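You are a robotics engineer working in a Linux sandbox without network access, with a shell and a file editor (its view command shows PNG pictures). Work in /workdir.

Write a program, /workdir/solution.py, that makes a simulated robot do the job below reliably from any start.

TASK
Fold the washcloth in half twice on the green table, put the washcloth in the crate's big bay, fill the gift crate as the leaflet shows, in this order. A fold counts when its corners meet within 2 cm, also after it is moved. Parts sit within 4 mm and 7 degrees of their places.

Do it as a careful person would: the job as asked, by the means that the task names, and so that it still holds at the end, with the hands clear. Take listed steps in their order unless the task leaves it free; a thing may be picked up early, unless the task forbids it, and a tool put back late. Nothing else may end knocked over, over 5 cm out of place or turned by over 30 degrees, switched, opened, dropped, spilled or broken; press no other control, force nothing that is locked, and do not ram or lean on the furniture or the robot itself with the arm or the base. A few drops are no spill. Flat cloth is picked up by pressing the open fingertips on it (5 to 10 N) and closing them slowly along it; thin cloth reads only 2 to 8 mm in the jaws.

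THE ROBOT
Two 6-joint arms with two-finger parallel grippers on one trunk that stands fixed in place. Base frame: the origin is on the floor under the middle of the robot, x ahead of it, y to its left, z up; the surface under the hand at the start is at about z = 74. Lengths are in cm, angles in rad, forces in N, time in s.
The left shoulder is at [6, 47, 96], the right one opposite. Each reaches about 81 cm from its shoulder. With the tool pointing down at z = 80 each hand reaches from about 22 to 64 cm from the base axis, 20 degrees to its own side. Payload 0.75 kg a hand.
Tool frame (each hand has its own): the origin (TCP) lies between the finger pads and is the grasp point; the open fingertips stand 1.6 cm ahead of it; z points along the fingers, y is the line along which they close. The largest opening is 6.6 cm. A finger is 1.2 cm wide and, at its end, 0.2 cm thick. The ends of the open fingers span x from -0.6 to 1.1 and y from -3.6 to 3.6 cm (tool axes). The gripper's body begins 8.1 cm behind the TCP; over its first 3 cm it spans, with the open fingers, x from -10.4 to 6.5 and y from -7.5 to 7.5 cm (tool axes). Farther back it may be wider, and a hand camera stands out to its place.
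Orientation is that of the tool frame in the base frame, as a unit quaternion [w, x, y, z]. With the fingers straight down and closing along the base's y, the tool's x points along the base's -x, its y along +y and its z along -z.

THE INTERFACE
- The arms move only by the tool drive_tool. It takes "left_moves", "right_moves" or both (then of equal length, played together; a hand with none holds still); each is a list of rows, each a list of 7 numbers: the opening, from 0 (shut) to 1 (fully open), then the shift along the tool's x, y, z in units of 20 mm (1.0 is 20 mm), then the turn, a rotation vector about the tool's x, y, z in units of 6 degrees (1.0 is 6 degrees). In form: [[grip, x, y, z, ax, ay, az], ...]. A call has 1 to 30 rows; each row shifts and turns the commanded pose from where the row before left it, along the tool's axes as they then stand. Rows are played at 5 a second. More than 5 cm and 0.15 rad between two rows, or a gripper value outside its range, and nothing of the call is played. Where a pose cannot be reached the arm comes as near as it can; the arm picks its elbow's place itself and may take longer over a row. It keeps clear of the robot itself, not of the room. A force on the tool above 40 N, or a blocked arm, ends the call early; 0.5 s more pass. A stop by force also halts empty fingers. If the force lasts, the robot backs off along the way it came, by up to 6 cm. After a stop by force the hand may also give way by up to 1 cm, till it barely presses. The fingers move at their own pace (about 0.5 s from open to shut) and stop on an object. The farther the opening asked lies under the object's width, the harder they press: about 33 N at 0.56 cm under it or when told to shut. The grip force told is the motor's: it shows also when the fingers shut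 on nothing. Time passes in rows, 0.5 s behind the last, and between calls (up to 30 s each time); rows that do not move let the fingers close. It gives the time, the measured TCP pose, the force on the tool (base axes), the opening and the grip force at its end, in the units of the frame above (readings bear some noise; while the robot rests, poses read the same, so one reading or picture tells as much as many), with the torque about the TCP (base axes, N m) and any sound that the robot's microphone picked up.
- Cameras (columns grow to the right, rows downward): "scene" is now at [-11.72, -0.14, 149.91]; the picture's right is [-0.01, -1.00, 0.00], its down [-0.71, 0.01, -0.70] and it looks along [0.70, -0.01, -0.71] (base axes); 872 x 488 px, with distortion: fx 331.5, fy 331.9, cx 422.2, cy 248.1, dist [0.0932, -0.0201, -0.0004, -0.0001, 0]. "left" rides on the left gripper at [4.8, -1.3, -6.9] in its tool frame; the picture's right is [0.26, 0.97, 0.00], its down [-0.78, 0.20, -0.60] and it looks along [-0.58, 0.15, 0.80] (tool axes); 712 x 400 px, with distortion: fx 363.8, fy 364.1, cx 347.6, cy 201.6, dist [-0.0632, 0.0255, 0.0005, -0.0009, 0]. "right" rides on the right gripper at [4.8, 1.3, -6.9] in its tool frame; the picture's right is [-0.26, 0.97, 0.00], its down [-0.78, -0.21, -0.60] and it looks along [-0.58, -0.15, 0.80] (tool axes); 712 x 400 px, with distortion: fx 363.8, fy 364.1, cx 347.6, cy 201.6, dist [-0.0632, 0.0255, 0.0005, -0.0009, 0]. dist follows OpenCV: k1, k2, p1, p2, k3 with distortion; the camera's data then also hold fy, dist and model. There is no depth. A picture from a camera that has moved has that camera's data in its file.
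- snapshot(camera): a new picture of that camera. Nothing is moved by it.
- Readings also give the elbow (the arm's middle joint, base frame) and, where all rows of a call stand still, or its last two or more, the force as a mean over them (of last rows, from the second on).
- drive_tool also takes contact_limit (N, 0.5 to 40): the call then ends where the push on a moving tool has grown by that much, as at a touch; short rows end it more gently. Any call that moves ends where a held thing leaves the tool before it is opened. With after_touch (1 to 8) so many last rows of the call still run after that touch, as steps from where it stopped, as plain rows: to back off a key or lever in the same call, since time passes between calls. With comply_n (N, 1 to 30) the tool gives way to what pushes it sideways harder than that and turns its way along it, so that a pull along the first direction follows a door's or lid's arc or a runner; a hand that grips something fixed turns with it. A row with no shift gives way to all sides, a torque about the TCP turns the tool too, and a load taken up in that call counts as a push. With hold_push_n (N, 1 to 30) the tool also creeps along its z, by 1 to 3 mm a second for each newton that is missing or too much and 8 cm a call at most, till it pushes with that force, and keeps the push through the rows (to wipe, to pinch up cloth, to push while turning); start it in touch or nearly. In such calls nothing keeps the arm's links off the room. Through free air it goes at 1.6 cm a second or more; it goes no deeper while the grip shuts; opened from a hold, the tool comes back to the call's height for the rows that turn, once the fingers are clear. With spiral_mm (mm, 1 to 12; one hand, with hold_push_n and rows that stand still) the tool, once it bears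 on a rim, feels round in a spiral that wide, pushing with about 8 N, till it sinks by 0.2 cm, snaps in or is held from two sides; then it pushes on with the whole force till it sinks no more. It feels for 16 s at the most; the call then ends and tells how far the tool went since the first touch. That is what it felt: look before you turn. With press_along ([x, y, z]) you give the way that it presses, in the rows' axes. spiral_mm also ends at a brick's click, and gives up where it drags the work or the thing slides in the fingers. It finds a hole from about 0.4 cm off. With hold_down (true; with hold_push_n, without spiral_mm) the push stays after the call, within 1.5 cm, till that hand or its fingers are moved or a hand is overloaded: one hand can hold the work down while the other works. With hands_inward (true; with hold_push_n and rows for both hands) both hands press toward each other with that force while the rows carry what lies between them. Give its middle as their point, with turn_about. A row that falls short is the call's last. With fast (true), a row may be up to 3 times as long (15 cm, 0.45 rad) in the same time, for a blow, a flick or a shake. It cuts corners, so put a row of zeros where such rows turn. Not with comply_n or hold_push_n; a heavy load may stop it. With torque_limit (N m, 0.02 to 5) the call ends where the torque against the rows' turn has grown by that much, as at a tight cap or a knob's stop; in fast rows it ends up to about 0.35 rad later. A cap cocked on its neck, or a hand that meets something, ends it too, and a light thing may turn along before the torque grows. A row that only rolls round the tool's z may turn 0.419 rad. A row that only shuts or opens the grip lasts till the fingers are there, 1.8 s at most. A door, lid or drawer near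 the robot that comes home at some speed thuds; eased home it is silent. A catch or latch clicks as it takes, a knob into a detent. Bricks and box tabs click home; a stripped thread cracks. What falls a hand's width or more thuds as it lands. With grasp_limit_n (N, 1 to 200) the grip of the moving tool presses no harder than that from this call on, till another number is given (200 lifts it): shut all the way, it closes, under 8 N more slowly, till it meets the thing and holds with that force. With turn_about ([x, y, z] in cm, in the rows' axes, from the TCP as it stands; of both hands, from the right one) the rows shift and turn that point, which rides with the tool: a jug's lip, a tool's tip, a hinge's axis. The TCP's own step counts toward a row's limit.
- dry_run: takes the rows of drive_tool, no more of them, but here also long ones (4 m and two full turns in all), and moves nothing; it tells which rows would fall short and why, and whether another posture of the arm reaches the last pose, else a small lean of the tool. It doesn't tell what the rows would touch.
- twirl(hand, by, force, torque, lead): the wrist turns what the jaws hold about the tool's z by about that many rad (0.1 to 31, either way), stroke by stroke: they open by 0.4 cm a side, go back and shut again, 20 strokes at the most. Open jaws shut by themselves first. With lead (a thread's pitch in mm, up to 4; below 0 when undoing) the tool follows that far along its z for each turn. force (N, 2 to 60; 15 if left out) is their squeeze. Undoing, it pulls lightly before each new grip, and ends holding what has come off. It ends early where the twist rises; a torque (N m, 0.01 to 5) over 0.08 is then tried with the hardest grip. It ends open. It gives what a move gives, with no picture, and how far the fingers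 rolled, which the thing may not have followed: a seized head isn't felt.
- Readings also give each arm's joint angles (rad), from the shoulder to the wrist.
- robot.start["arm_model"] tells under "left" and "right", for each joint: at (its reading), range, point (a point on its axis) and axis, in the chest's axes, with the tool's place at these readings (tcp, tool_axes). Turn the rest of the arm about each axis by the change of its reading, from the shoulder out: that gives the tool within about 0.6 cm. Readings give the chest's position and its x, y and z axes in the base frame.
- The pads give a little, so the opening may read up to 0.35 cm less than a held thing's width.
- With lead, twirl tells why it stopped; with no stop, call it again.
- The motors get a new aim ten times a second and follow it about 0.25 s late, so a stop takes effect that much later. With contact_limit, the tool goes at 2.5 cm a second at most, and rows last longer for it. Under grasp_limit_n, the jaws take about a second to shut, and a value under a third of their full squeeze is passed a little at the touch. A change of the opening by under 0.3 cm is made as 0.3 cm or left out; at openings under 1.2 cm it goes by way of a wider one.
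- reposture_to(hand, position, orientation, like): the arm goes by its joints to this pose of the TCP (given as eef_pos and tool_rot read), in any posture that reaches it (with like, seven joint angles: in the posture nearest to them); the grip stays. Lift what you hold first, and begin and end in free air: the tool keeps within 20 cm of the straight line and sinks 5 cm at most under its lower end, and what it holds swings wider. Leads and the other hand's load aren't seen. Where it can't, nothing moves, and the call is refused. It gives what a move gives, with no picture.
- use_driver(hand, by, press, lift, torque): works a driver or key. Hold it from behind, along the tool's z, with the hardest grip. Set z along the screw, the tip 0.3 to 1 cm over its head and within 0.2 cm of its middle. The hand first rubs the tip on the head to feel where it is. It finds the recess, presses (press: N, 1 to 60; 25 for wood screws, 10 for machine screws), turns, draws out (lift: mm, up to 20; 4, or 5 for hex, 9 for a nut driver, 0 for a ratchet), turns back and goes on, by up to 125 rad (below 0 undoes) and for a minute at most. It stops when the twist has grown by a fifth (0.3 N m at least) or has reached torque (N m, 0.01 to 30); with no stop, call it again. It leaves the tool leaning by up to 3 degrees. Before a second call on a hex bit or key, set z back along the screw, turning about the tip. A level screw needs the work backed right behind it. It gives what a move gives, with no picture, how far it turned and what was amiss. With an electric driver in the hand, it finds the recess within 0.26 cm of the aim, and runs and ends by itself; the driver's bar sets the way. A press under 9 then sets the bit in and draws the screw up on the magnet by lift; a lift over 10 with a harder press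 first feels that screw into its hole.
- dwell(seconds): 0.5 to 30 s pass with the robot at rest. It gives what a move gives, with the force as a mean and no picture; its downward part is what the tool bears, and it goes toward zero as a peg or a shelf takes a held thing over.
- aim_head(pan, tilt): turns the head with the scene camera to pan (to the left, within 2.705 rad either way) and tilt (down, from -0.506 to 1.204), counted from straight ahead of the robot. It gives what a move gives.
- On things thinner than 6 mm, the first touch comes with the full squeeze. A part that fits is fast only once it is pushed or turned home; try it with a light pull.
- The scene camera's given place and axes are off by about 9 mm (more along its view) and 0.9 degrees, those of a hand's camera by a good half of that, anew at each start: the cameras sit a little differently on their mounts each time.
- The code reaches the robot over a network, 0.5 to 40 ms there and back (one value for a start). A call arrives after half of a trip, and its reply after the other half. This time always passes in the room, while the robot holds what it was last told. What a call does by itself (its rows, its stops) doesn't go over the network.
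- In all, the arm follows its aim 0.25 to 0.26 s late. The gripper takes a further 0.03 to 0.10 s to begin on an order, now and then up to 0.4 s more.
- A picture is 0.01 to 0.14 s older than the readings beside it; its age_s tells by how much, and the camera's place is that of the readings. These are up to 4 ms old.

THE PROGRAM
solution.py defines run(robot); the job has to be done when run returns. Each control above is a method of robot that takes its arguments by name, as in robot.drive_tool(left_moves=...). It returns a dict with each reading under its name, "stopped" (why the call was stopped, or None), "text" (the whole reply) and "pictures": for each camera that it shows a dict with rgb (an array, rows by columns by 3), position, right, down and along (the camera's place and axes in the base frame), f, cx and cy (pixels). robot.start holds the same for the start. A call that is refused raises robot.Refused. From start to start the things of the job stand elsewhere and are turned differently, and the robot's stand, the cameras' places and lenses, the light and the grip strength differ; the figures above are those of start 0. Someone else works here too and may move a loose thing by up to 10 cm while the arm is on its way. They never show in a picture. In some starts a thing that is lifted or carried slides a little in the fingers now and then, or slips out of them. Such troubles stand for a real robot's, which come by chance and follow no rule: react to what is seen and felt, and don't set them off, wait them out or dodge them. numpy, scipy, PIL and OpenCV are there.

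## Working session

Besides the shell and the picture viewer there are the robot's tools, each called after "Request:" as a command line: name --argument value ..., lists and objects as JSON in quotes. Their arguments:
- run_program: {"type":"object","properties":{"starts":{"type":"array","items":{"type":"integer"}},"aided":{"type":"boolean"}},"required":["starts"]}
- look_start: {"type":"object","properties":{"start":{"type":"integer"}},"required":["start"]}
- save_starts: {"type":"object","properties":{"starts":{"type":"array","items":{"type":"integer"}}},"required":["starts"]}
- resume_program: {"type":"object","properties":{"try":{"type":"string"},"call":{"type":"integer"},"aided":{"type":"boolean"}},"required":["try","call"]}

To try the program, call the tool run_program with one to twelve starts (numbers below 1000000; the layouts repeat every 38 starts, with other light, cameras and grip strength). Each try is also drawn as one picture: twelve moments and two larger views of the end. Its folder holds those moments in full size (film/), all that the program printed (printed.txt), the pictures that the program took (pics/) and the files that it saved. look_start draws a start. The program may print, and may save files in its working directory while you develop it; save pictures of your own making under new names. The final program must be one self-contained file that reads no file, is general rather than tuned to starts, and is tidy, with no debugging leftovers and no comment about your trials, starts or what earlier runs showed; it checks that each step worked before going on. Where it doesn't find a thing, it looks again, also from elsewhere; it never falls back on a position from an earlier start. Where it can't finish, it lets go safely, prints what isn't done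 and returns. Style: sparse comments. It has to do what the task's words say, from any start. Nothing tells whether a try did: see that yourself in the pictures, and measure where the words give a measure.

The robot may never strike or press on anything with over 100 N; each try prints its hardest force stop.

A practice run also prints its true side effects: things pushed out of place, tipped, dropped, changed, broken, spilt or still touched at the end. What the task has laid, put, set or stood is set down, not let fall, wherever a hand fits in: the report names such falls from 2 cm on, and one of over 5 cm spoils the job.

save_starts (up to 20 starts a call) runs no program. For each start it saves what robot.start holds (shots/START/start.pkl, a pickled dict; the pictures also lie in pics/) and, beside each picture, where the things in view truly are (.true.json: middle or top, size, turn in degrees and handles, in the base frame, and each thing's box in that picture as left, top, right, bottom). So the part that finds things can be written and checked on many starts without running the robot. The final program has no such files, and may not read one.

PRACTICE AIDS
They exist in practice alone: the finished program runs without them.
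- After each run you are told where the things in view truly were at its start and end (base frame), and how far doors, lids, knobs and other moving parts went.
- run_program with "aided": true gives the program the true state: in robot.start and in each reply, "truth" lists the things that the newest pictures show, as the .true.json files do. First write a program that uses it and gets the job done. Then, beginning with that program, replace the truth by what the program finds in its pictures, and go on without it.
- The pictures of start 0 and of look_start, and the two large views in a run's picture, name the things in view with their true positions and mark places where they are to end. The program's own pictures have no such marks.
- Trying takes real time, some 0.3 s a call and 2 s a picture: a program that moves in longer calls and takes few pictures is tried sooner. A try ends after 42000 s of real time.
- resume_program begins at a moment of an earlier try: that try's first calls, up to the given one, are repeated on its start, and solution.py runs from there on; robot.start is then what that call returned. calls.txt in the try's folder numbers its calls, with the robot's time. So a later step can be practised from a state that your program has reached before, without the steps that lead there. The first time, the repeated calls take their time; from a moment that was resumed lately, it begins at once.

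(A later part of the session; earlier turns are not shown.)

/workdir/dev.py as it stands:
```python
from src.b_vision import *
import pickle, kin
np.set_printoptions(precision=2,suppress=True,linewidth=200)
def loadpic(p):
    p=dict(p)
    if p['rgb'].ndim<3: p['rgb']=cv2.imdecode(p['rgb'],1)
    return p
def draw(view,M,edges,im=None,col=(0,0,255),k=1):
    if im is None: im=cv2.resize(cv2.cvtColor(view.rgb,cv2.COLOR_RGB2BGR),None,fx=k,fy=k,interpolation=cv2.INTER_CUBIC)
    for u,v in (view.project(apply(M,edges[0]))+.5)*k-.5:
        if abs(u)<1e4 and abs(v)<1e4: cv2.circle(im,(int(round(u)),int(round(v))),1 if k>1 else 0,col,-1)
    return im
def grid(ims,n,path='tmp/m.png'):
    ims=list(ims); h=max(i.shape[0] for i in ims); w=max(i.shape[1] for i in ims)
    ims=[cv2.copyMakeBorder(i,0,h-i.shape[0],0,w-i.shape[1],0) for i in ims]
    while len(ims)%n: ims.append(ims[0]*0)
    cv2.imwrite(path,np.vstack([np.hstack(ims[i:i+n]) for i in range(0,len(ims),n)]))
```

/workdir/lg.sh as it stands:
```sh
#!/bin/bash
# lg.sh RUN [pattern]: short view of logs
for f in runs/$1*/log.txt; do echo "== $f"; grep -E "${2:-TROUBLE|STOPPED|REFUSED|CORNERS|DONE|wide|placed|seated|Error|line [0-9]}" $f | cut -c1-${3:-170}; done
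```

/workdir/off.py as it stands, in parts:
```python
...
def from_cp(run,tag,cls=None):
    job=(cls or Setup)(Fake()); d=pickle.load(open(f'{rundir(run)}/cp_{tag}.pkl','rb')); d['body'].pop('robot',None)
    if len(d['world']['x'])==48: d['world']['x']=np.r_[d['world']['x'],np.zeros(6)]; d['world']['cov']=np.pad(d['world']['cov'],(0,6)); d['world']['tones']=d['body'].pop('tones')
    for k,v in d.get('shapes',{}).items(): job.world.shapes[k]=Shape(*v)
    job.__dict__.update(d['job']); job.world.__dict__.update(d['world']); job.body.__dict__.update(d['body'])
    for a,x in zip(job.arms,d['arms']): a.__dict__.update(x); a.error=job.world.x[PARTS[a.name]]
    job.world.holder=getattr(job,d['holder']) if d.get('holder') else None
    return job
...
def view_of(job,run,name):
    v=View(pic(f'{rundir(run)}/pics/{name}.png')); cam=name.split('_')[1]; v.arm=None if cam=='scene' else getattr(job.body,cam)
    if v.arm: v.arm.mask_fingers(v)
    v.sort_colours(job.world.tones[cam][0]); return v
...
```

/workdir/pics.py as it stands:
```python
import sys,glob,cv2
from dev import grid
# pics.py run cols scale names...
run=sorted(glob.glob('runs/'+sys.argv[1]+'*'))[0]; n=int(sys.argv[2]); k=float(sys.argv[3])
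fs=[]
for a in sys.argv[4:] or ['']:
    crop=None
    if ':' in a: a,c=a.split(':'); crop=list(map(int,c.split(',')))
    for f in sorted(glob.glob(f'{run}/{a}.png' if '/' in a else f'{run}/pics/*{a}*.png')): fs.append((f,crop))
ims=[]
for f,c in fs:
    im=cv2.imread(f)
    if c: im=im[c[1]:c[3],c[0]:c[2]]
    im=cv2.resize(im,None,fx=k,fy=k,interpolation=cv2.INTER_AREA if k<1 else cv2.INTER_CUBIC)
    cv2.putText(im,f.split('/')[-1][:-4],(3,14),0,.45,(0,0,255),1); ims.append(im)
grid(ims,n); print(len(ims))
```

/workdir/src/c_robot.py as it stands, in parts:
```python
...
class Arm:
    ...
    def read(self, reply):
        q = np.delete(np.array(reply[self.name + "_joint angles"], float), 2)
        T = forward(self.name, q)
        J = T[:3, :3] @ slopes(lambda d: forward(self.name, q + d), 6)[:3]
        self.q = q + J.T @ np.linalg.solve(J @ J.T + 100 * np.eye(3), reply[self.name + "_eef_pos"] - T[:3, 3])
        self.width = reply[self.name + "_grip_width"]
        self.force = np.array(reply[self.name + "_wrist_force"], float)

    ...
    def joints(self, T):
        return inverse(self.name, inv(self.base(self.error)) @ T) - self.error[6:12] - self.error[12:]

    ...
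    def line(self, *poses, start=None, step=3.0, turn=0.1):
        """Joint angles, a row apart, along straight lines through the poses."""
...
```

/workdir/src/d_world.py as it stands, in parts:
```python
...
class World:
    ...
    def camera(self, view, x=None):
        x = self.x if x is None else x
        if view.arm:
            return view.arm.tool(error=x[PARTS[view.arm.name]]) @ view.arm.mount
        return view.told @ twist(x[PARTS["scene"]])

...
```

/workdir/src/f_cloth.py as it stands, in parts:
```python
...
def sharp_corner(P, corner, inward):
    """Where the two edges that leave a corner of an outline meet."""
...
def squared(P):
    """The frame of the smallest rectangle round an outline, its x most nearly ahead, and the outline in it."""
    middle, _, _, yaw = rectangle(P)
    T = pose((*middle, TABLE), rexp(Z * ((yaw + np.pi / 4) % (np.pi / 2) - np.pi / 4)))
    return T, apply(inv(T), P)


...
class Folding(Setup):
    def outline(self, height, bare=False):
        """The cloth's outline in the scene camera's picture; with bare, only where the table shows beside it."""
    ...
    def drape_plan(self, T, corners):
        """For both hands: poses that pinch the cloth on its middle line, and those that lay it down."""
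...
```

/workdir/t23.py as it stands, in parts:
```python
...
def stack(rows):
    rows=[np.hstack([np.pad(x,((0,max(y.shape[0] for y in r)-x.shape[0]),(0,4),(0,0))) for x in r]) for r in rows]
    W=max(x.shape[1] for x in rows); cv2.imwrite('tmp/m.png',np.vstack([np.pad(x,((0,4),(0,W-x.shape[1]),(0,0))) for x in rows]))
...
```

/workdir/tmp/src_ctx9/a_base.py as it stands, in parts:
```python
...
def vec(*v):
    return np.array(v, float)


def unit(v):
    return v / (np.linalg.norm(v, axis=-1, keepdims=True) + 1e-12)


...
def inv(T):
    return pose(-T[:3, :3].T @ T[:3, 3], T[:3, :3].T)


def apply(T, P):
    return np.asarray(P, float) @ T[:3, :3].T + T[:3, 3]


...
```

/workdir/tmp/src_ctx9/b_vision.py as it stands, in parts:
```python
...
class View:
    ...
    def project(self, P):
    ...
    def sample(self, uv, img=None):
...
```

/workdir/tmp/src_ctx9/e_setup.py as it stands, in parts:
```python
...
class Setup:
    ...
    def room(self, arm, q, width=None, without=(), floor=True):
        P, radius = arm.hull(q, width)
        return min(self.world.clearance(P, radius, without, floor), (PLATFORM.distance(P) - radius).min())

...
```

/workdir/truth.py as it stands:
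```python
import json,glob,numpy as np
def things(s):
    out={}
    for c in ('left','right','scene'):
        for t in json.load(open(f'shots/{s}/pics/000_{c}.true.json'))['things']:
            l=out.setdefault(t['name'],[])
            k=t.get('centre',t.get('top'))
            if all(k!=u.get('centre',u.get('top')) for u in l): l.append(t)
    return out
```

Request:
run_program --starts '[92,90]' --aided true

```text
start 92: the program ran to its end; ended at 503 s after 337 calls; force stops 0; side effects: none; picture: runs/053_start92/film.png
truly, at the start (base frame, cm): washcloth middle [50.6, 1.3, 74.4], its own corners [[36.0, 16.3, 74.3], [35.4, -13.1, 74.3], [64.6, -13.5, 74.4], [65.8, 15.4, 74.3]], 99% lying open; green table top [70.5, -8.0, 74.0], turned -90.0 degrees; crate's big bay top [43.3, -28.3, 74.6], turned -90.0 degrees; long divider middle [44.7, 35.7, 76.5], turned -50.0 degrees; short divider middle [39.2, 35.3, 76.5], turned -50.0 degrees; short divider middle [35.8, 32.5, 76.5], turned -50.0 degrees; gift card middle [44.2, 25.9, 77.2], turned -50.0 degrees; bath oil bottle middle [77.6, -48.6, 78.9], turned -37.0 degrees; bath foam bottle middle [69.6, -20.3, 78.9], turned 150.0 degrees; bath salt jar middle [71.3, -36.4, 77.7], turned 25.0 degrees; body scrub jar middle [66.2, -48.6, 77.7], turned -169.0 degrees; body butter jar middle [61.9, -28.6, 77.2], turned -96.0 degrees; clay mask jar middle [62.4, -36.3, 77.2], turned -102.0 degrees; divider rack middle [41.3, 32.9, 74.7], turned -50.0 degrees
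truly, at the end (base frame, cm): washcloth middle [45.5, -26.9, 75.8], its own corners [[51.4, -19.7, 75.0], [52.2, -20.3, 77.1], [51.9, -19.1, 76.3], [51.7, -18.8, 75.5]], 26% lying open; green table top [70.5, -8.0, 74.0], turned -90.0 degrees; crate's big bay top [43.5, -28.3, 74.6], turned -90.0 degrees; long divider middle [43.6, -45.2, 76.7], turned 180.0 degrees; short divider middle [46.8, -45.1, 76.7], turned -90.0 degrees; short divider middle [40.4, -45.1, 76.7], turned -91.0 degrees; gift card middle [33.1, -29.0, 78.0], turned -90.0 degrees; bath oil bottle middle [49.8, -42.0, 79.5], turned 38.0 degrees; bath foam bottle middle [49.9, -48.8, 79.5], turned 172.0 degrees; bath salt jar middle [43.5, -41.9, 78.3], turned -30.0 degrees; body scrub jar middle [43.5, -48.4, 78.3], turned 147.0 degrees; body butter jar middle [37.1, -41.8, 77.8], turned 169.0 degrees; clay mask jar middle [36.8, -48.5, 77.8], turned -68.0 degrees; gift crate middle [43.2, -35.0, 76.6], turned -90.0 degrees; divider rack middle [41.1, 32.7, 74.7], turned -50.0 degrees

start 90: the program ran to its end; ended at 480 s after 344 calls; force stops 0; side effects: none; picture: runs/053_start90/film.png
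truly, at the start (base frame, cm): washcloth middle [40.6, 7.0, 74.4], its own corners [[26.1, 22.0, 74.3], [25.3, -7.4, 74.3], [54.6, -7.9, 74.4], [55.9, 21.0, 74.3]], 100% lying open; green table top [65.5, -3.0, 74.0], turned -90.0 degrees; crate's big bay top [38.3, -23.3, 74.6], turned -90.0 degrees; long divider middle [38.8, 35.3, 76.5], turned -59.0 degrees; short divider middle [33.3, 35.7, 76.5], turned -59.0 degrees; short divider middle [29.4, 33.4, 76.5], turned -59.0 degrees; gift card middle [36.8, 25.7, 77.2], turned -59.0 degrees; bath oil bottle middle [58.4, -38.6, 78.9], turned 176.0 degrees; bath foam bottle middle [59.2, -47.2, 78.9], turned 171.0 degrees; bath salt jar middle [64.5, -13.5, 77.7], turned -125.0 degrees; body scrub jar middle [62.3, -23.5, 77.7], turned 150.0 degrees; body butter jar middle [53.4, -20.9, 77.2], turned -75.0 degrees; clay mask jar middle [71.8, -46.3, 77.2], turned -25.0 degrees; divider rack middle [35.0, 33.0, 74.7], turned -59.0 degrees; lane divider middle [61.0, -80.5, 76.9], turned -90.0 degrees; lane divider middle [61.0, -85.5, 76.9], turned -90.0 degrees
truly, at the end (base frame, cm): washcloth middle [40.3, 5.8, 74.6], its own corners [[45.1, 20.0, 74.3], [46.4, -9.7, 74.4], [50.2, -6.8, 74.4], [45.5, 22.4, 74.4]], 55% lying open; green table top [65.5, -3.0, 74.0], turned -90.0 degrees; crate's big bay top [38.7, -24.1, 74.6], turned -90.0 degrees; long divider middle [38.8, -41.0, 76.7], turned -180.0 degrees; short divider middle [42.0, -41.0, 76.7], turned -89.0 degrees; short divider middle [35.6, -41.0, 76.7], turned 90.0 degrees; gift card middle [28.4, -25.0, 78.0], turned -90.0 degrees; bath oil bottle middle [45.2, -37.7, 79.5], turned -103.0 degrees; bath foam bottle middle [45.2, -43.9, 79.5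], turned 127.0 degrees; bath salt jar middle [38.9, -37.7, 78.3], turned 161.0 degrees; body scrub jar middle [38.9, -44.1, 78.3], turned 82.0 degrees; body butter jar middle [32.5, -37.8, 77.8], turned -59.0 degrees; clay mask jar middle [32.5, -44.2, 77.8], turned -70.0 degrees; divider rack middle [35.0, 33.2, 74.7], turned -58.0 degrees; gift crate middle [38.5, -30.9, 76.6], turned -90.0 degrees
TROUBLE the washcloth there is no room for the second fold
```

```bash
cd /workdir; ./lg.sh 053 "TROUBLE|STOPPED|REFUSED|CORNERS|DONE|placed|trailing|left grip|Error|line [0-9]" 190
```

```text
== runs/053_start90/log.txt
019 DONE finding things 27.40
022 CORNERS before fold_first [26.1 22.  74.3 25.3 -7.4 74.3 54.6 -7.9 74.4 55.9 21.  74.3] xy [29.41 41.31 29.82 29.3  41.75 28.93] 3d 41.75
040 CORNERS before fold_second [45.1 20.  74.3 46.4 -9.7 74.4 50.2 -6.8 74.4 45.5 22.4 74.4] xy [29.73 27.28  2.43  4.78 32.11 29.58] 3d 32.11
040 TROUBLE the washcloth there is no room for the second fold
040 CORNERS end [45.1 20.  74.3 46.4 -9.7 74.4 50.2 -6.8 74.4 45.5 22.4 74.4] xy [29.73 27.28  2.43  4.78 32.11 29.58] 3d 32.11
040 DONE the washcloth 70.30
046 left grip 1.00 -7.90 [ 0.05 -0.06 -0.03 -0.    0.    0.  ] 0.18
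068 DONE the long divider 110.10
073 left grip 1.00 -5.00 [0.08 0.07 0.05 0.   0.01 0.  ] 0.18
094 STOPPED drive_tool stopped in row 8 (right hand): the force on the tool changed by as much as was asked; the commanded pose now lies on the row's line, as far along as the tool got
114 DONE the first short divider 168.50
120 left grip -1.00 -1.60 [ 0.07  0.1  -0.13 -0.   -0.   -0.  ] 0.22
144 DONE the second short divider 211.20
168 placed [ 0.27 -0.08  0.02] (true [ 6.8 -6.8  5.5] est [ 6.77 -6.92  5.5 ] yaw -103.00 45.00 tilt 0 0.00 crate [ 38.7 -30.9])
181 placed [0.39 0.08 0.02] (true [ 6.9 -6.7  5.5] est [ 6.89 -6.76  5.5 ] yaw -103.00 45.00 tilt 0 0.00 crate [ 38.7 -30.9])
195 placed [-0.07  0.01  0.02] (true [ 6.4 -6.8  5.5] est [ 6.43 -6.83  5.5 ] yaw -103.00 45.00 tilt 0 0.00 crate [ 38.7 -30.9])
195 DONE the orange jar 271.10
217 placed [-0.07  0.23  0.03] (true [  6.5 -13.    5.5] est [  6.43 -13.13   5.51] yaw 127.00 -45.00 tilt 0 0.00 crate [ 38.7 -30.9])
217 DONE the blue jar 298.60
240 placed [0.1  0.04 0.  ] (true [ 0.2 -6.8  4.3] est [ 0.1 -6.8  4.3] yaw 161.00 -45.00 tilt 0 0.00 crate [ 38.7 -30.9])
240 DONE the pink jar 331.90
265 placed [ 0.07  0.09 -0.01] (true [  0.2 -13.2   4.3] est [  0.07 -13.27   4.29] yaw 82.00 -45.00 tilt 0 0.00 crate [ 38.7 -30.9])
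265 DONE the green jar 367.30
289 placed [ 0.25 -0.04 -0.01] (true [-6.1 -6.9  3.8] est [-6.25 -6.88  3.79] yaw -59.00 45.00 tilt 0 0.00 crate [ 38.7 -30.9])
289 DONE the white jar 397.70
314 placed [ 0.15  0.02 -0.01] (true [ -6.2 -13.4   3.8] est [ -6.35 -13.34   3.79] yaw -70.00 -45.00 tilt 0 0.00 crate [ 38.7 -30.9])
314 DONE the black jar 432.60
320 left grip 1.00 -2.20 [-0.06 -0.18 -0.04  0.    0.   -0.01] 0.07
343 DONE the gift card 476.00
344 DONE clearing the hands 479.80
== runs/053_start92/log.txt
019 DONE finding things 27.70
022 CORNERS before fold_first [ 36.   16.3  74.3  35.4 -13.1  74.3  64.6 -13.5  74.4  65.8  15.4  74.3] xy [29.41 41.3  29.81 29.2  41.67 28.92] 3d 41.67
040 CORNERS before fold_second [ 47.5  16.1  74.3  47.1 -13.7  74.4  47.7 -12.5  74.9  48.2  17.1  74.8] xy [29.8  28.6   1.22  1.34 30.82 29.6 ] 3d 30.82
056 CORNERS before stow [48.2 10.8 74.3 47.8 10.2 76.2 48.4 11.2 75.5 48.9 11.9 74.8] xy [0.72 0.45 1.3  1.17 2.02 0.86] 3d 2.46
069 trailing 7.06 29.78
076 CORNERS end [ 51.3 -19.7  75.   52.1 -20.3  77.1  51.7 -19.1  76.4  51.6 -18.8  75.5] xy [1.   0.72 0.95 1.26 1.58 0.32] 3d 2.33
076 DONE the washcloth 125.80
081 left grip 1.00 -7.90 [-0.02  0.11  0.03 -0.01 -0.   -0.  ] 0.19
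104 DONE the long divider 164.20
108 left grip 1.00 -5.00 [ 0.06  0.03  0.18 -0.    0.    0.  ] 0.19
132 DONE the first short divider 204.10
136 left grip 1.00 -1.60 [ 0.17 -0.02  0.13  0.    0.    0.  ] 0.24
155 DONE the second short divider 241.60
178 placed [-0.02  0.06  0.01] (true [ 6.3 -6.9  5.5] est [ 6.48 -6.78  5.49] yaw 39.00 45.00 tilt 0 0.00 crate [ 43.4 -35.1])
178 DONE the orange jar 277.20
203 placed [ 0.05 -0.17 -0.01] (true [  6.5 -13.7   5.5] est [  6.55 -13.53   5.47] yaw 172.00 45.00 tilt 0 0.00 crate [ 43.4 -35.1])
203 DONE the blue jar 312.10
222 placed [ 0.02 -0.06  0.  ] (true [ 0.  -6.9  4.3] est [ 0.02 -6.9   4.3 ] yaw -29.00 -45.00 tilt 0 0.00 crate [ 43.4 -35.1])
222 DONE the pink jar 341.30
239 placed [ 0.37 -0.24 -0.01] (true [  0.5 -13.6   4.3] est [  0.37 -13.6    4.29] yaw 147.00 -45.00 tilt 0 0.00 crate [ 43.4 -35.1])
250 placed [ 0.    0.01 -0.01] (true [  0.1 -13.3   4.3] est [  0.   -13.35   4.29] yaw 147.00 -45.00 tilt 0 0.00 crate [ 43.4 -35.1])
250 DONE the green jar 380.80
275 placed [ 0.25  0.12 -0.01] (true [-6.2 -6.8  3.8] est [-6.25 -6.72  3.79] yaw 170.00 -45.00 tilt 0 0.00 crate [ 43.4 -35.1])
286 placed [ 0.16  0.08 -0.01] (true [-6.3 -6.8  3.8] est [-6.34 -6.76  3.79] yaw 170.00 -45.00 tilt 0 0.00 crate [ 43.4 -35.1])
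286 DONE the white jar 426.80
308 placed [-0.1  -0.01 -0.  ] (true [ -6.6 -13.5   3.8] est [ -6.6  -13.37   3.8 ] yaw -68.00 45.00 tilt 0 0.00 crate [ 43.4 -35.1])
308 DONE the black jar 457.40
314 left grip 1.00 -2.20 [-0.11 -0.02 -0.02  0.   -0.   -0.  ] 0.08
336 DONE the gift card 498.90
337 DONE clearing the hands 502.70
```

```bash
cd /workdir && sed -n '/^022 /,/^046 /p' runs/053_start90/log.txt | grep -v -E " jar | fit " | cut -c1-200; sed -n '/^085 /,/^114 /p' runs/053_start90/log.txt | cut -c1-220; ls runs/053_start90/pics/0[2-5]*png
```

```text
022 cloth [40.71  6.96] [30.58 29.68]
022 CORNERS before fold_first [26.1 22.  74.3 25.3 -7.4 74.3 54.6 -7.9 74.4 55.9 21.  74.3] xy [29.41 41.31 29.82 29.3  41.75 28.93] 3d 41.75
022 CHECKPOINT pre_fold_first call 22
031 pinch None (([-0.63  0.91 -0.11] 0.40) ([-0.73 -0.34  0.07] 0.40))
034 lifted None (0.40 0.36)
039 observe crate None 0.99 0.04 [ 0.    0.    0.02 -0.   -0.    0.  ]
039 observe rack None 0.90 0.07 [ 0.01 -0.   -0.03 -0.   -0.   -0.  ]
040 cloth [40.99  5.85] [16.4  32.13]
040 CORNERS before fold_second [45.1 20.  74.3 46.4 -9.7 74.4 50.2 -6.8 74.4 45.5 22.4 74.4] xy [29.73 27.28  2.43  4.78 32.11 29.58] 3d 32.11
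040 CHECKPOINT pre_fold_second call 40
040 TROUBLE the washcloth there is no room for the second fold
040 CHECKPOINT trouble1 call 40
040 CORNERS end [45.1 20.  74.3 46.4 -9.7 74.4 50.2 -6.8 74.4 45.5 22.4 74.4] xy [29.73 27.28  2.43  4.78 32.11 29.58] 3d 32.11
040 DONE the washcloth 70.30
040 CHECKPOINT s1 call 40
042 observe rack left 0.96 0.87 [ 0.22  0.04  0.18 -0.   -0.01  0.  ]
046 left grip 1.00 -7.90 [ 0.05 -0.06 -0.03 -0.    0.    0.  ] 0.18
085 observe crate None 0.94 0.54 [-0.01  0.06 -0.01  0.   -0.   -0.  ]
085 observe held None 0.86 1.10 [ 0.08 -0.05 -0.04 -0.   -0.02  0.01]
085 observe crate right 0.85 4.49 [-0.02 -0.06 -0.06 -0.   -0.01  0.01]
085 observe held right 0.88 1.63 [-0.05  0.01 -0.01  0.    0.   -0.01]
085 hover (true [  3.3 -10.6  10.7] est [  3.31 -10.56  10.76] yaw -90.00 -90.00 tilt 9 7.90 crate [ 38.3 -29.9])
093 entry None [-0.05  0.03  0.01 -0.   -0.   -0.  ] [-0.5 -0.1  1.3]
094 STOPPED drive_tool stopped in row 8 (right hand): the force on the tool changed by as much as was asked; the commanded pose now lies on the row's line, as far along as the tool got
094 entered stopped in row 8 (right hand): the force on the tool changed by as much as was asked; the commanded pose now lies on the row's line, as far along as the tool got [-0.37 -0.33 -1.84  0.01 -0.01 -0.01] [-0.8 -0
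096 observe crate None 0.95 0.43 [-0.01  0.06 -0.02  0.    0.   -0.  ]
096 observe held None 0.90 0.99 [ 0.09 -0.03  0.07  0.    0.   -0.  ]
096 observe crate right 0.89 2.43 [ 0.13 -0.06 -0.05  0.   -0.   -0.  ]
096 wide 1 0.52 0.43 (0.70 0.47)
096 observe held right 0.70 0.47 [ 0.26 -0.03 -0.03 -0.   -0.02  0.  ]
096 seat True 2.04
101 wide 0.30 0.94 52.17 (0.97 4.28)
101 wide 1 0.97 4.28 (0.97 0.38)
101 observe crate None 0.97 0.38 [ 0.42 -0.85  0.   -0.    0.    0.01]
101 observe held None 0.80 8.30 [ 0.36  0.15 -0.68  0.01 -0.11  0.  ]
101 observe crate right 0.90 4.78 [ 0.17 -0.24 -0.08 -0.   -0.01  0.01]
101 wide 1 0.50 1.45 (0.72 0.80)
101 observe held right 0.72 0.80 [-0.24 -0.01  0.3  -0.    0.02  0.  ]
101 hover (true [ 2.9 -9.3 10.1] est [ 2.79 -9.21 10.24] yaw -90.00 -90.40 tilt 1 2.90 crate [ 38.7 -30.8])
109 entry None [-0.03  0.05  0.09 -0.    0.    0.  ] [-1.7  1.7 -3.5]
110 entered None [-0.05 -0.18 -0.16  0.    0.   -0.01] [-0.2  0.4  5.6] (true [  3.5 -10.1   2.7] est [  3.41 -10.11   2.77] yaw -88.00 -89.40 tilt 0 0.40 crate [ 38.7 -30.9])
112 observe crate None 0.96 0.20 [-0.01  0.04 -0.02  0.    0.    0.  ]
112 observe held None 0.94 0.79 [ 0.03 -0.14 -0.1  -0.   -0.    0.  ]
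112 observe crate right 0.78 1.11 [-0.04 -0.02 -0.07 -0.   -0.    0.  ]
112 wide 1 0.00 0.00 (0.00 0.00)
112 wide 3 0.00 0.00 (0.00 0.00)
112 observe held right 0.00 0.00 [0. 0. 0. 0. 0. 0.]
112 seat True 0.22
114 observe held right 0.82 4.58 [ 0.04  0.14 -0.15 -0.   -0.01  0.02]
runs/053_start90/pics/023_left.png
runs/053_start90/pics/026_scene.png
runs/053_start90/pics/027_scene.png
runs/053_start90/pics/034_scene.png
runs/053_start90/pics/048_scene.png
runs/053_start90/pics/049_scene.png
runs/053_start90/pics/051_left.png
```

```bash
cd /workdir && python3 pics.py 053_start90 3 1.6 027_scene:240,130,540,330 034_scene:240,130,540,330 049_scene:240,130,540,330 film/01:240,130,540,330 film/02:240,130,540,330; ls runs/053_start90/film; cat > t42.py <<'E'
from off import *
job=from_cp('053_start90','pre_fold_first',Job); w=job.world
v=view_of(job,'053_start90','027_scene'); job.world.look=lambda: v
T,Q=squared(job.outline(0.3)); Q=Q[:,:2]
corners = np.array([sharp_corner(Q, Q[np.argmax(Q @ d)], -unit(vec(*d))) for d in ((-1, 1), (-1, -1), (1, -1), (1, 1))])
print(apply(T,np.c_[corners,np.zeros(4)]))
plan=job.drape_plan(T,corners); L,R=job.arms
for a in job.arms:
    print(a.name)
    for U in [plan[a][0][0],plan[a][0][-1],*plan[a][1]]: print(apply(U,1.6*Z),U[:3,2],a.joints(U),round(job.room(a,a.joints(U),1,(),False),1))
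print(w.jars,w.x[6:12])
E
python3 t42.py
```

```text
3
00_0s.png
01_34s.png
02_60s.png
03_98s.png
04_125s.png
05_161s.png
06_196s.png
07_253s.png
08_319s.png
09_391s.png
10_444s.png
11_480s.png
[[26.02 22.2  74.  ]
 [25.12 -7.4  74.  ]
 [54.53 -7.89 74.  ]
 [55.97 21.03 74.  ]]
left
[40.76 17.12 74.31] [-0.08 -0.14 -0.99] [ 0.63  0.67  1.64  0.22  0.82 -1.56] 2.6
[40.76 17.12 74.31] [-0.   -0.16 -0.99] [ 0.65  0.63  1.72  0.2   0.71 -1.06] 1.9
[40.76 17.12 84.31] [-0.   -0.16 -0.99] [ 0.65  0.43  1.67  0.16  0.96 -1.  ] 3.0
[51.53 17.71 89.8 ] [ 0.22 -0.14 -0.97] [ 0.57  0.51  1.35 -0.    1.02 -0.89] 3.0
[50.53 17.62 88.8 ] [ 0.27 -0.13 -0.95] [ 0.6   0.47  1.46 -0.05  0.91 -0.84] 3.0
[42.17 16.89 85.8 ] [ 0.43 -0.12 -0.9 ] [ 0.79  0.3   1.91 -0.43  0.57 -0.36] 3.0
[32.6  16.05 75.2 ] [ 0.51 -0.11 -0.86] [ 1.06  0.47  2.2  -1.33  0.42  0.81] 1.6
right
[39.83 -4.14 74.37] [ 0.11  0.2  -0.97] [ 0.9   0.79  1.4   0.02  0.71 -0.18] 2.7
[39.83 -4.14 74.37] [ 0.01  0.22 -0.97] [ 0.86  0.82  1.34  0.17  0.8  -0.8 ] 2.7
[39.83 -4.14 84.37] [ 0.01  0.22 -0.97] [ 0.86  0.65  1.29  0.14  1.02 -0.75] 3.0
[53.41 -3.81 89.8 ] [ 0.18  0.24 -0.95] [ 0.73  0.95  0.56  0.03  1.31 -0.95] 3.0
[52.42 -3.89 88.8 ] [ 0.23  0.25 -0.94] [ 0.75  0.84  0.82 -0.    1.13 -0.94] 3.0
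[44.05 -4.63 85.8 ] [ 0.39  0.26 -0.88] [ 0.91  0.55  1.5  -0.27  0.63 -0.64] 3.0
[34.48 -5.46 75.2 ] [ 0.47  0.27 -0.84] [ 1.11  0.61  1.88 -1.11  0.33  0.37] 1.0
{'orange': array([ 58.22, -38.69,  74.  ]), 'blue': array([ 58.96, -47.25,  74.  ]), 'pink': array([ 64.3 , -13.53,  74.  ]), 'green': array([ 61.98, -23.5 ,  74.  ]), 'white': array([ 53.2 , -20.91,  74.  ]), 'black': array([ 71.14, -46.37,  74.  ])} [ 37.99 -30.01  -0.    34.86  33.09  -1.03]
```

View /workdir/tmp/m.png

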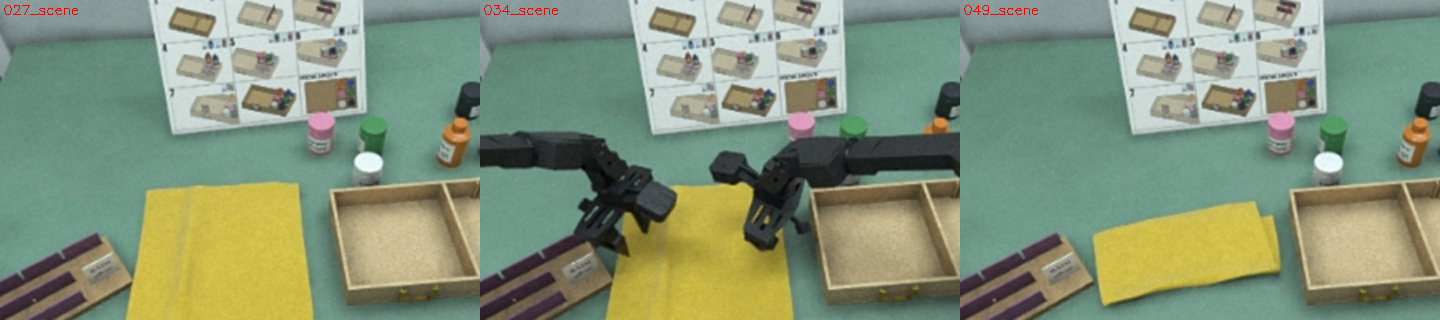

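```bash
cd /workdir && cat > t43.py <<'E'
from off import *
# t43.py run cp pics... : top views with a grid
run,tag=sys.argv[1:3]; job=from_cp(run,tag,Job); w=job.world; ims=[]
for n in sys.argv[3:]:
    v=view_of(job,run,n+'_scene'); k=12
    xs=np.arange(60,20,-1/k); ys=np.arange(28,-16,-1/k); P=np.stack(np.meshgrid(xs,ys,[74.4],indexing='ij'),-1)[:,:,0]
    im=v.sample(v.project(apply(inv(w.camera(v)),P)))[...,::-1]; im=np.clip((im-im.mean())*1.6+150,0,255).astype(np.uint8).copy()
    for x in range(25,60,5): cv2.putText(im,str(x),(0,int((60-x)*k)),0,.4,(0,0,255)); cv2.line(im,(20,(60-x)*k),(28,(60-x)*k),(0,0,255))
    for y in range(-15,28,5): cv2.putText(im,str(y),(int((28-y)*k),12),0,.4,(0,0,255)); cv2.line(im,((28-y)*k,14),((28-y)*k,22),(0,0,255))
    ims.append(im)
cv2.imwrite('tmp/m.png',np.hstack(ims))
E
python3 t43.py 053_start90 pre_fold_first 027 034 049; python3 pics.py 053_start90 1 1 film/02_60s >/dev/null; cp tmp/m.png tmp/m1.png; python3 t43.py 053_start90 pre_fold_first 027 034 049
```

```text
(no output)
```

View /workdir/tmp/m.png

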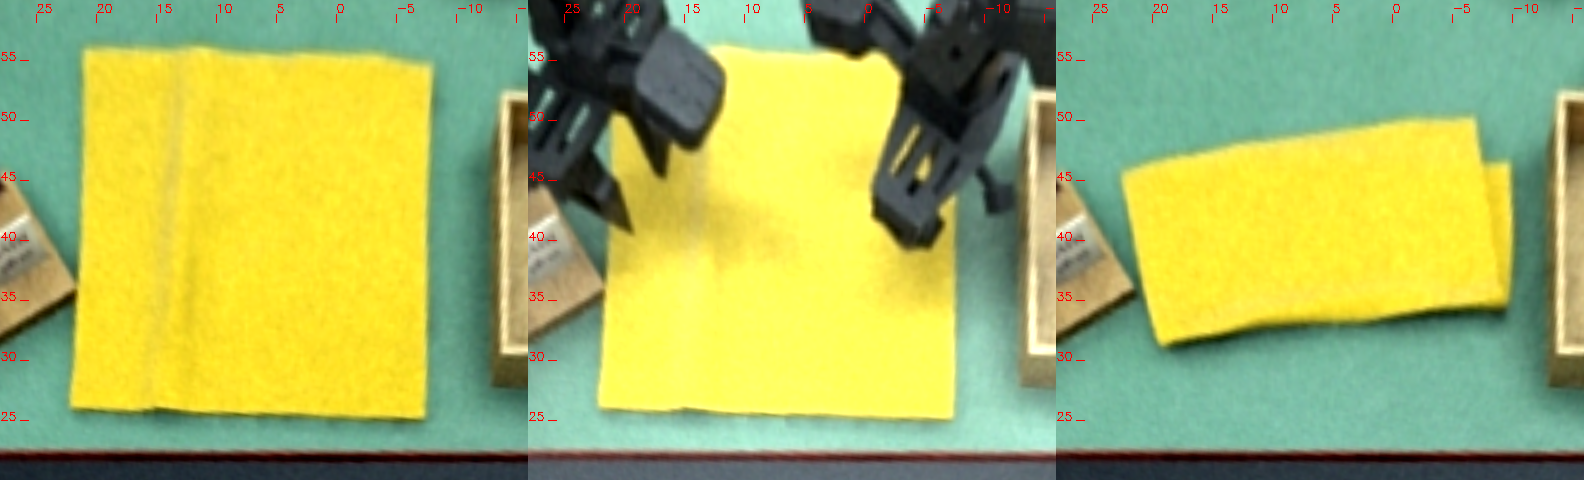

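View /workdir/tmp/m1.png

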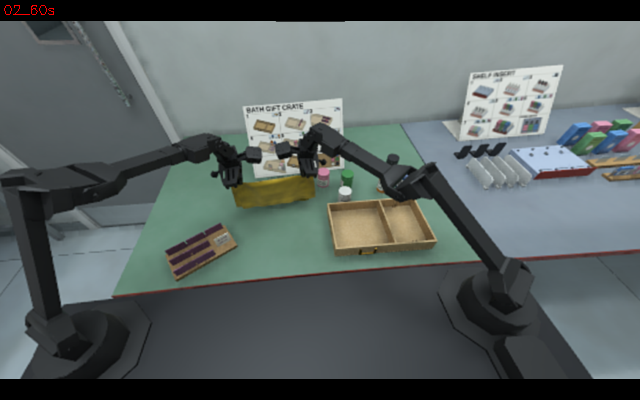

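```bash
cd /workdir && cat > t44.py <<'E'
import glob,re,numpy as np
np.set_printoptions(precision=1,suppress=True)
for f in sorted(glob.glob('runs/*/log.txt')):
    t=open(f).read(); m=re.search(r'CORNERS before fold_second \[([^\]]*)\]',t)
    if not m: continue
    C=np.array(m[1].split(),float).reshape(4,3)[:,:2]; C0=re.search(r'CORNERS before fold_first \[([^\]]*)\]',t)
    if C0:
        C0=np.array(C0[1].split(),float).reshape(4,3)[:,:2]; d=C0-C0.mean(0)
        o=[np.argmax(d@k) for k in ((-1,1),(-1,-1),(1,-1),(1,1))]; C=C[o]
    y=(C[0]+C[3]-C[1]-C[2]); y/=np.linalg.norm(y); R=np.array([(y[1],-y[0]),y])
    p=re.search(r'pinch \w+ (.*)',t)
    ends=[re.search(r'CORNERS %s .*xy \[([^\]]*)\]'%k,t) for k in ('before stow','end')]
    print(f[5:16],'top-bottom left',R@(C[3]-C[0]),'right',R@(C[2]-C[1]),p and p[1],[e and max(map(float,e[1].split())) for e in ends])
E
python3 t44.py; grep -l "CORN\|corners" runs/0[123]*/log.txt | head -20
```

```text
037_start1/ top-bottom left [0.5 1.3] right [0.9 1.2] (([-0.82  0.63 -0.05] 0.46) ([-0.53 -0.43 -0.13] 0.44)) [1.77, 2.86]
042_start26 top-bottom left [0.7 1.1] right [0.8 1.3] (([-0.68  0.79 -0.17] 0.36) ([-0.53 -0.31  0.11] 0.40)) [1.66, 3.69]
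043_start9/ top-bottom left [0.6 1.1] right [0.7 1.1] (([-0.46  0.95  0.08] 0.58) ([-1.25 -0.68  0.26] 0.41)) [1.94, 0.92]
050_start54 top-bottom left [6.7 1.1] right [2.9 0.9] (([-0.79  1.12  0.01] 0.40) ([-0.7  -0.73 -0.08] 0.52)) [6.73, 5.52]
050_start55 top-bottom left [0.9 1. ] right [1.1 1. ] (([-0.43  0.67 -0.17] 0.40) ([-0.63 -0.5   0.11] 0.37)) [1.49, 0.92]
053_start90 top-bottom left [0.6 2.3] right [4.1 2.5] (([-0.63  0.91 -0.11] 0.40) ([-0.73 -0.34  0.07] 0.40)) [None, 32.11]
053_start92 top-bottom left [0.7 1. ] right [0.6 1.2] (([-0.75  0.85  0.08] 0.57) ([-0.93 -0.33  0.11] 0.51)) [2.02, 1.58]
runs/012_start5/log.txt
runs/023_start5/log.txt
runs/037_start1/log.txt
```

```bash
cd /workdir && wc -l src/*.py && cat build.sh
```

```text
   70 src/a_base.py
  321 src/b_vision.py
  291 src/c_robot.py
  311 src/d_world.py
  181 src/e_setup.py
  282 src/f_cloth.py
  225 src/g_plates.py
  258 src/h_jars.py
   50 src/i_job.py
 1989 total
#!/bin/bash
# build.sh [extra files...]: concatenates src/*.py (and dev mains) into solution.py
python3 - "$@" <<'PY'
import sys,glob,re
parts=[]
for f in sorted(glob.glob('src/[a-z]_*.py'))+sys.argv[1:]:
    t=''.join(l for l in open(f) if not l.startswith('from src.'))
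    parts.append(t.strip('\n'))
open('solution.py','w').write('\n\n\n'.join(parts)+'\n')
PY
python3 -m py_compile solution.py && wc -l solution.py
```

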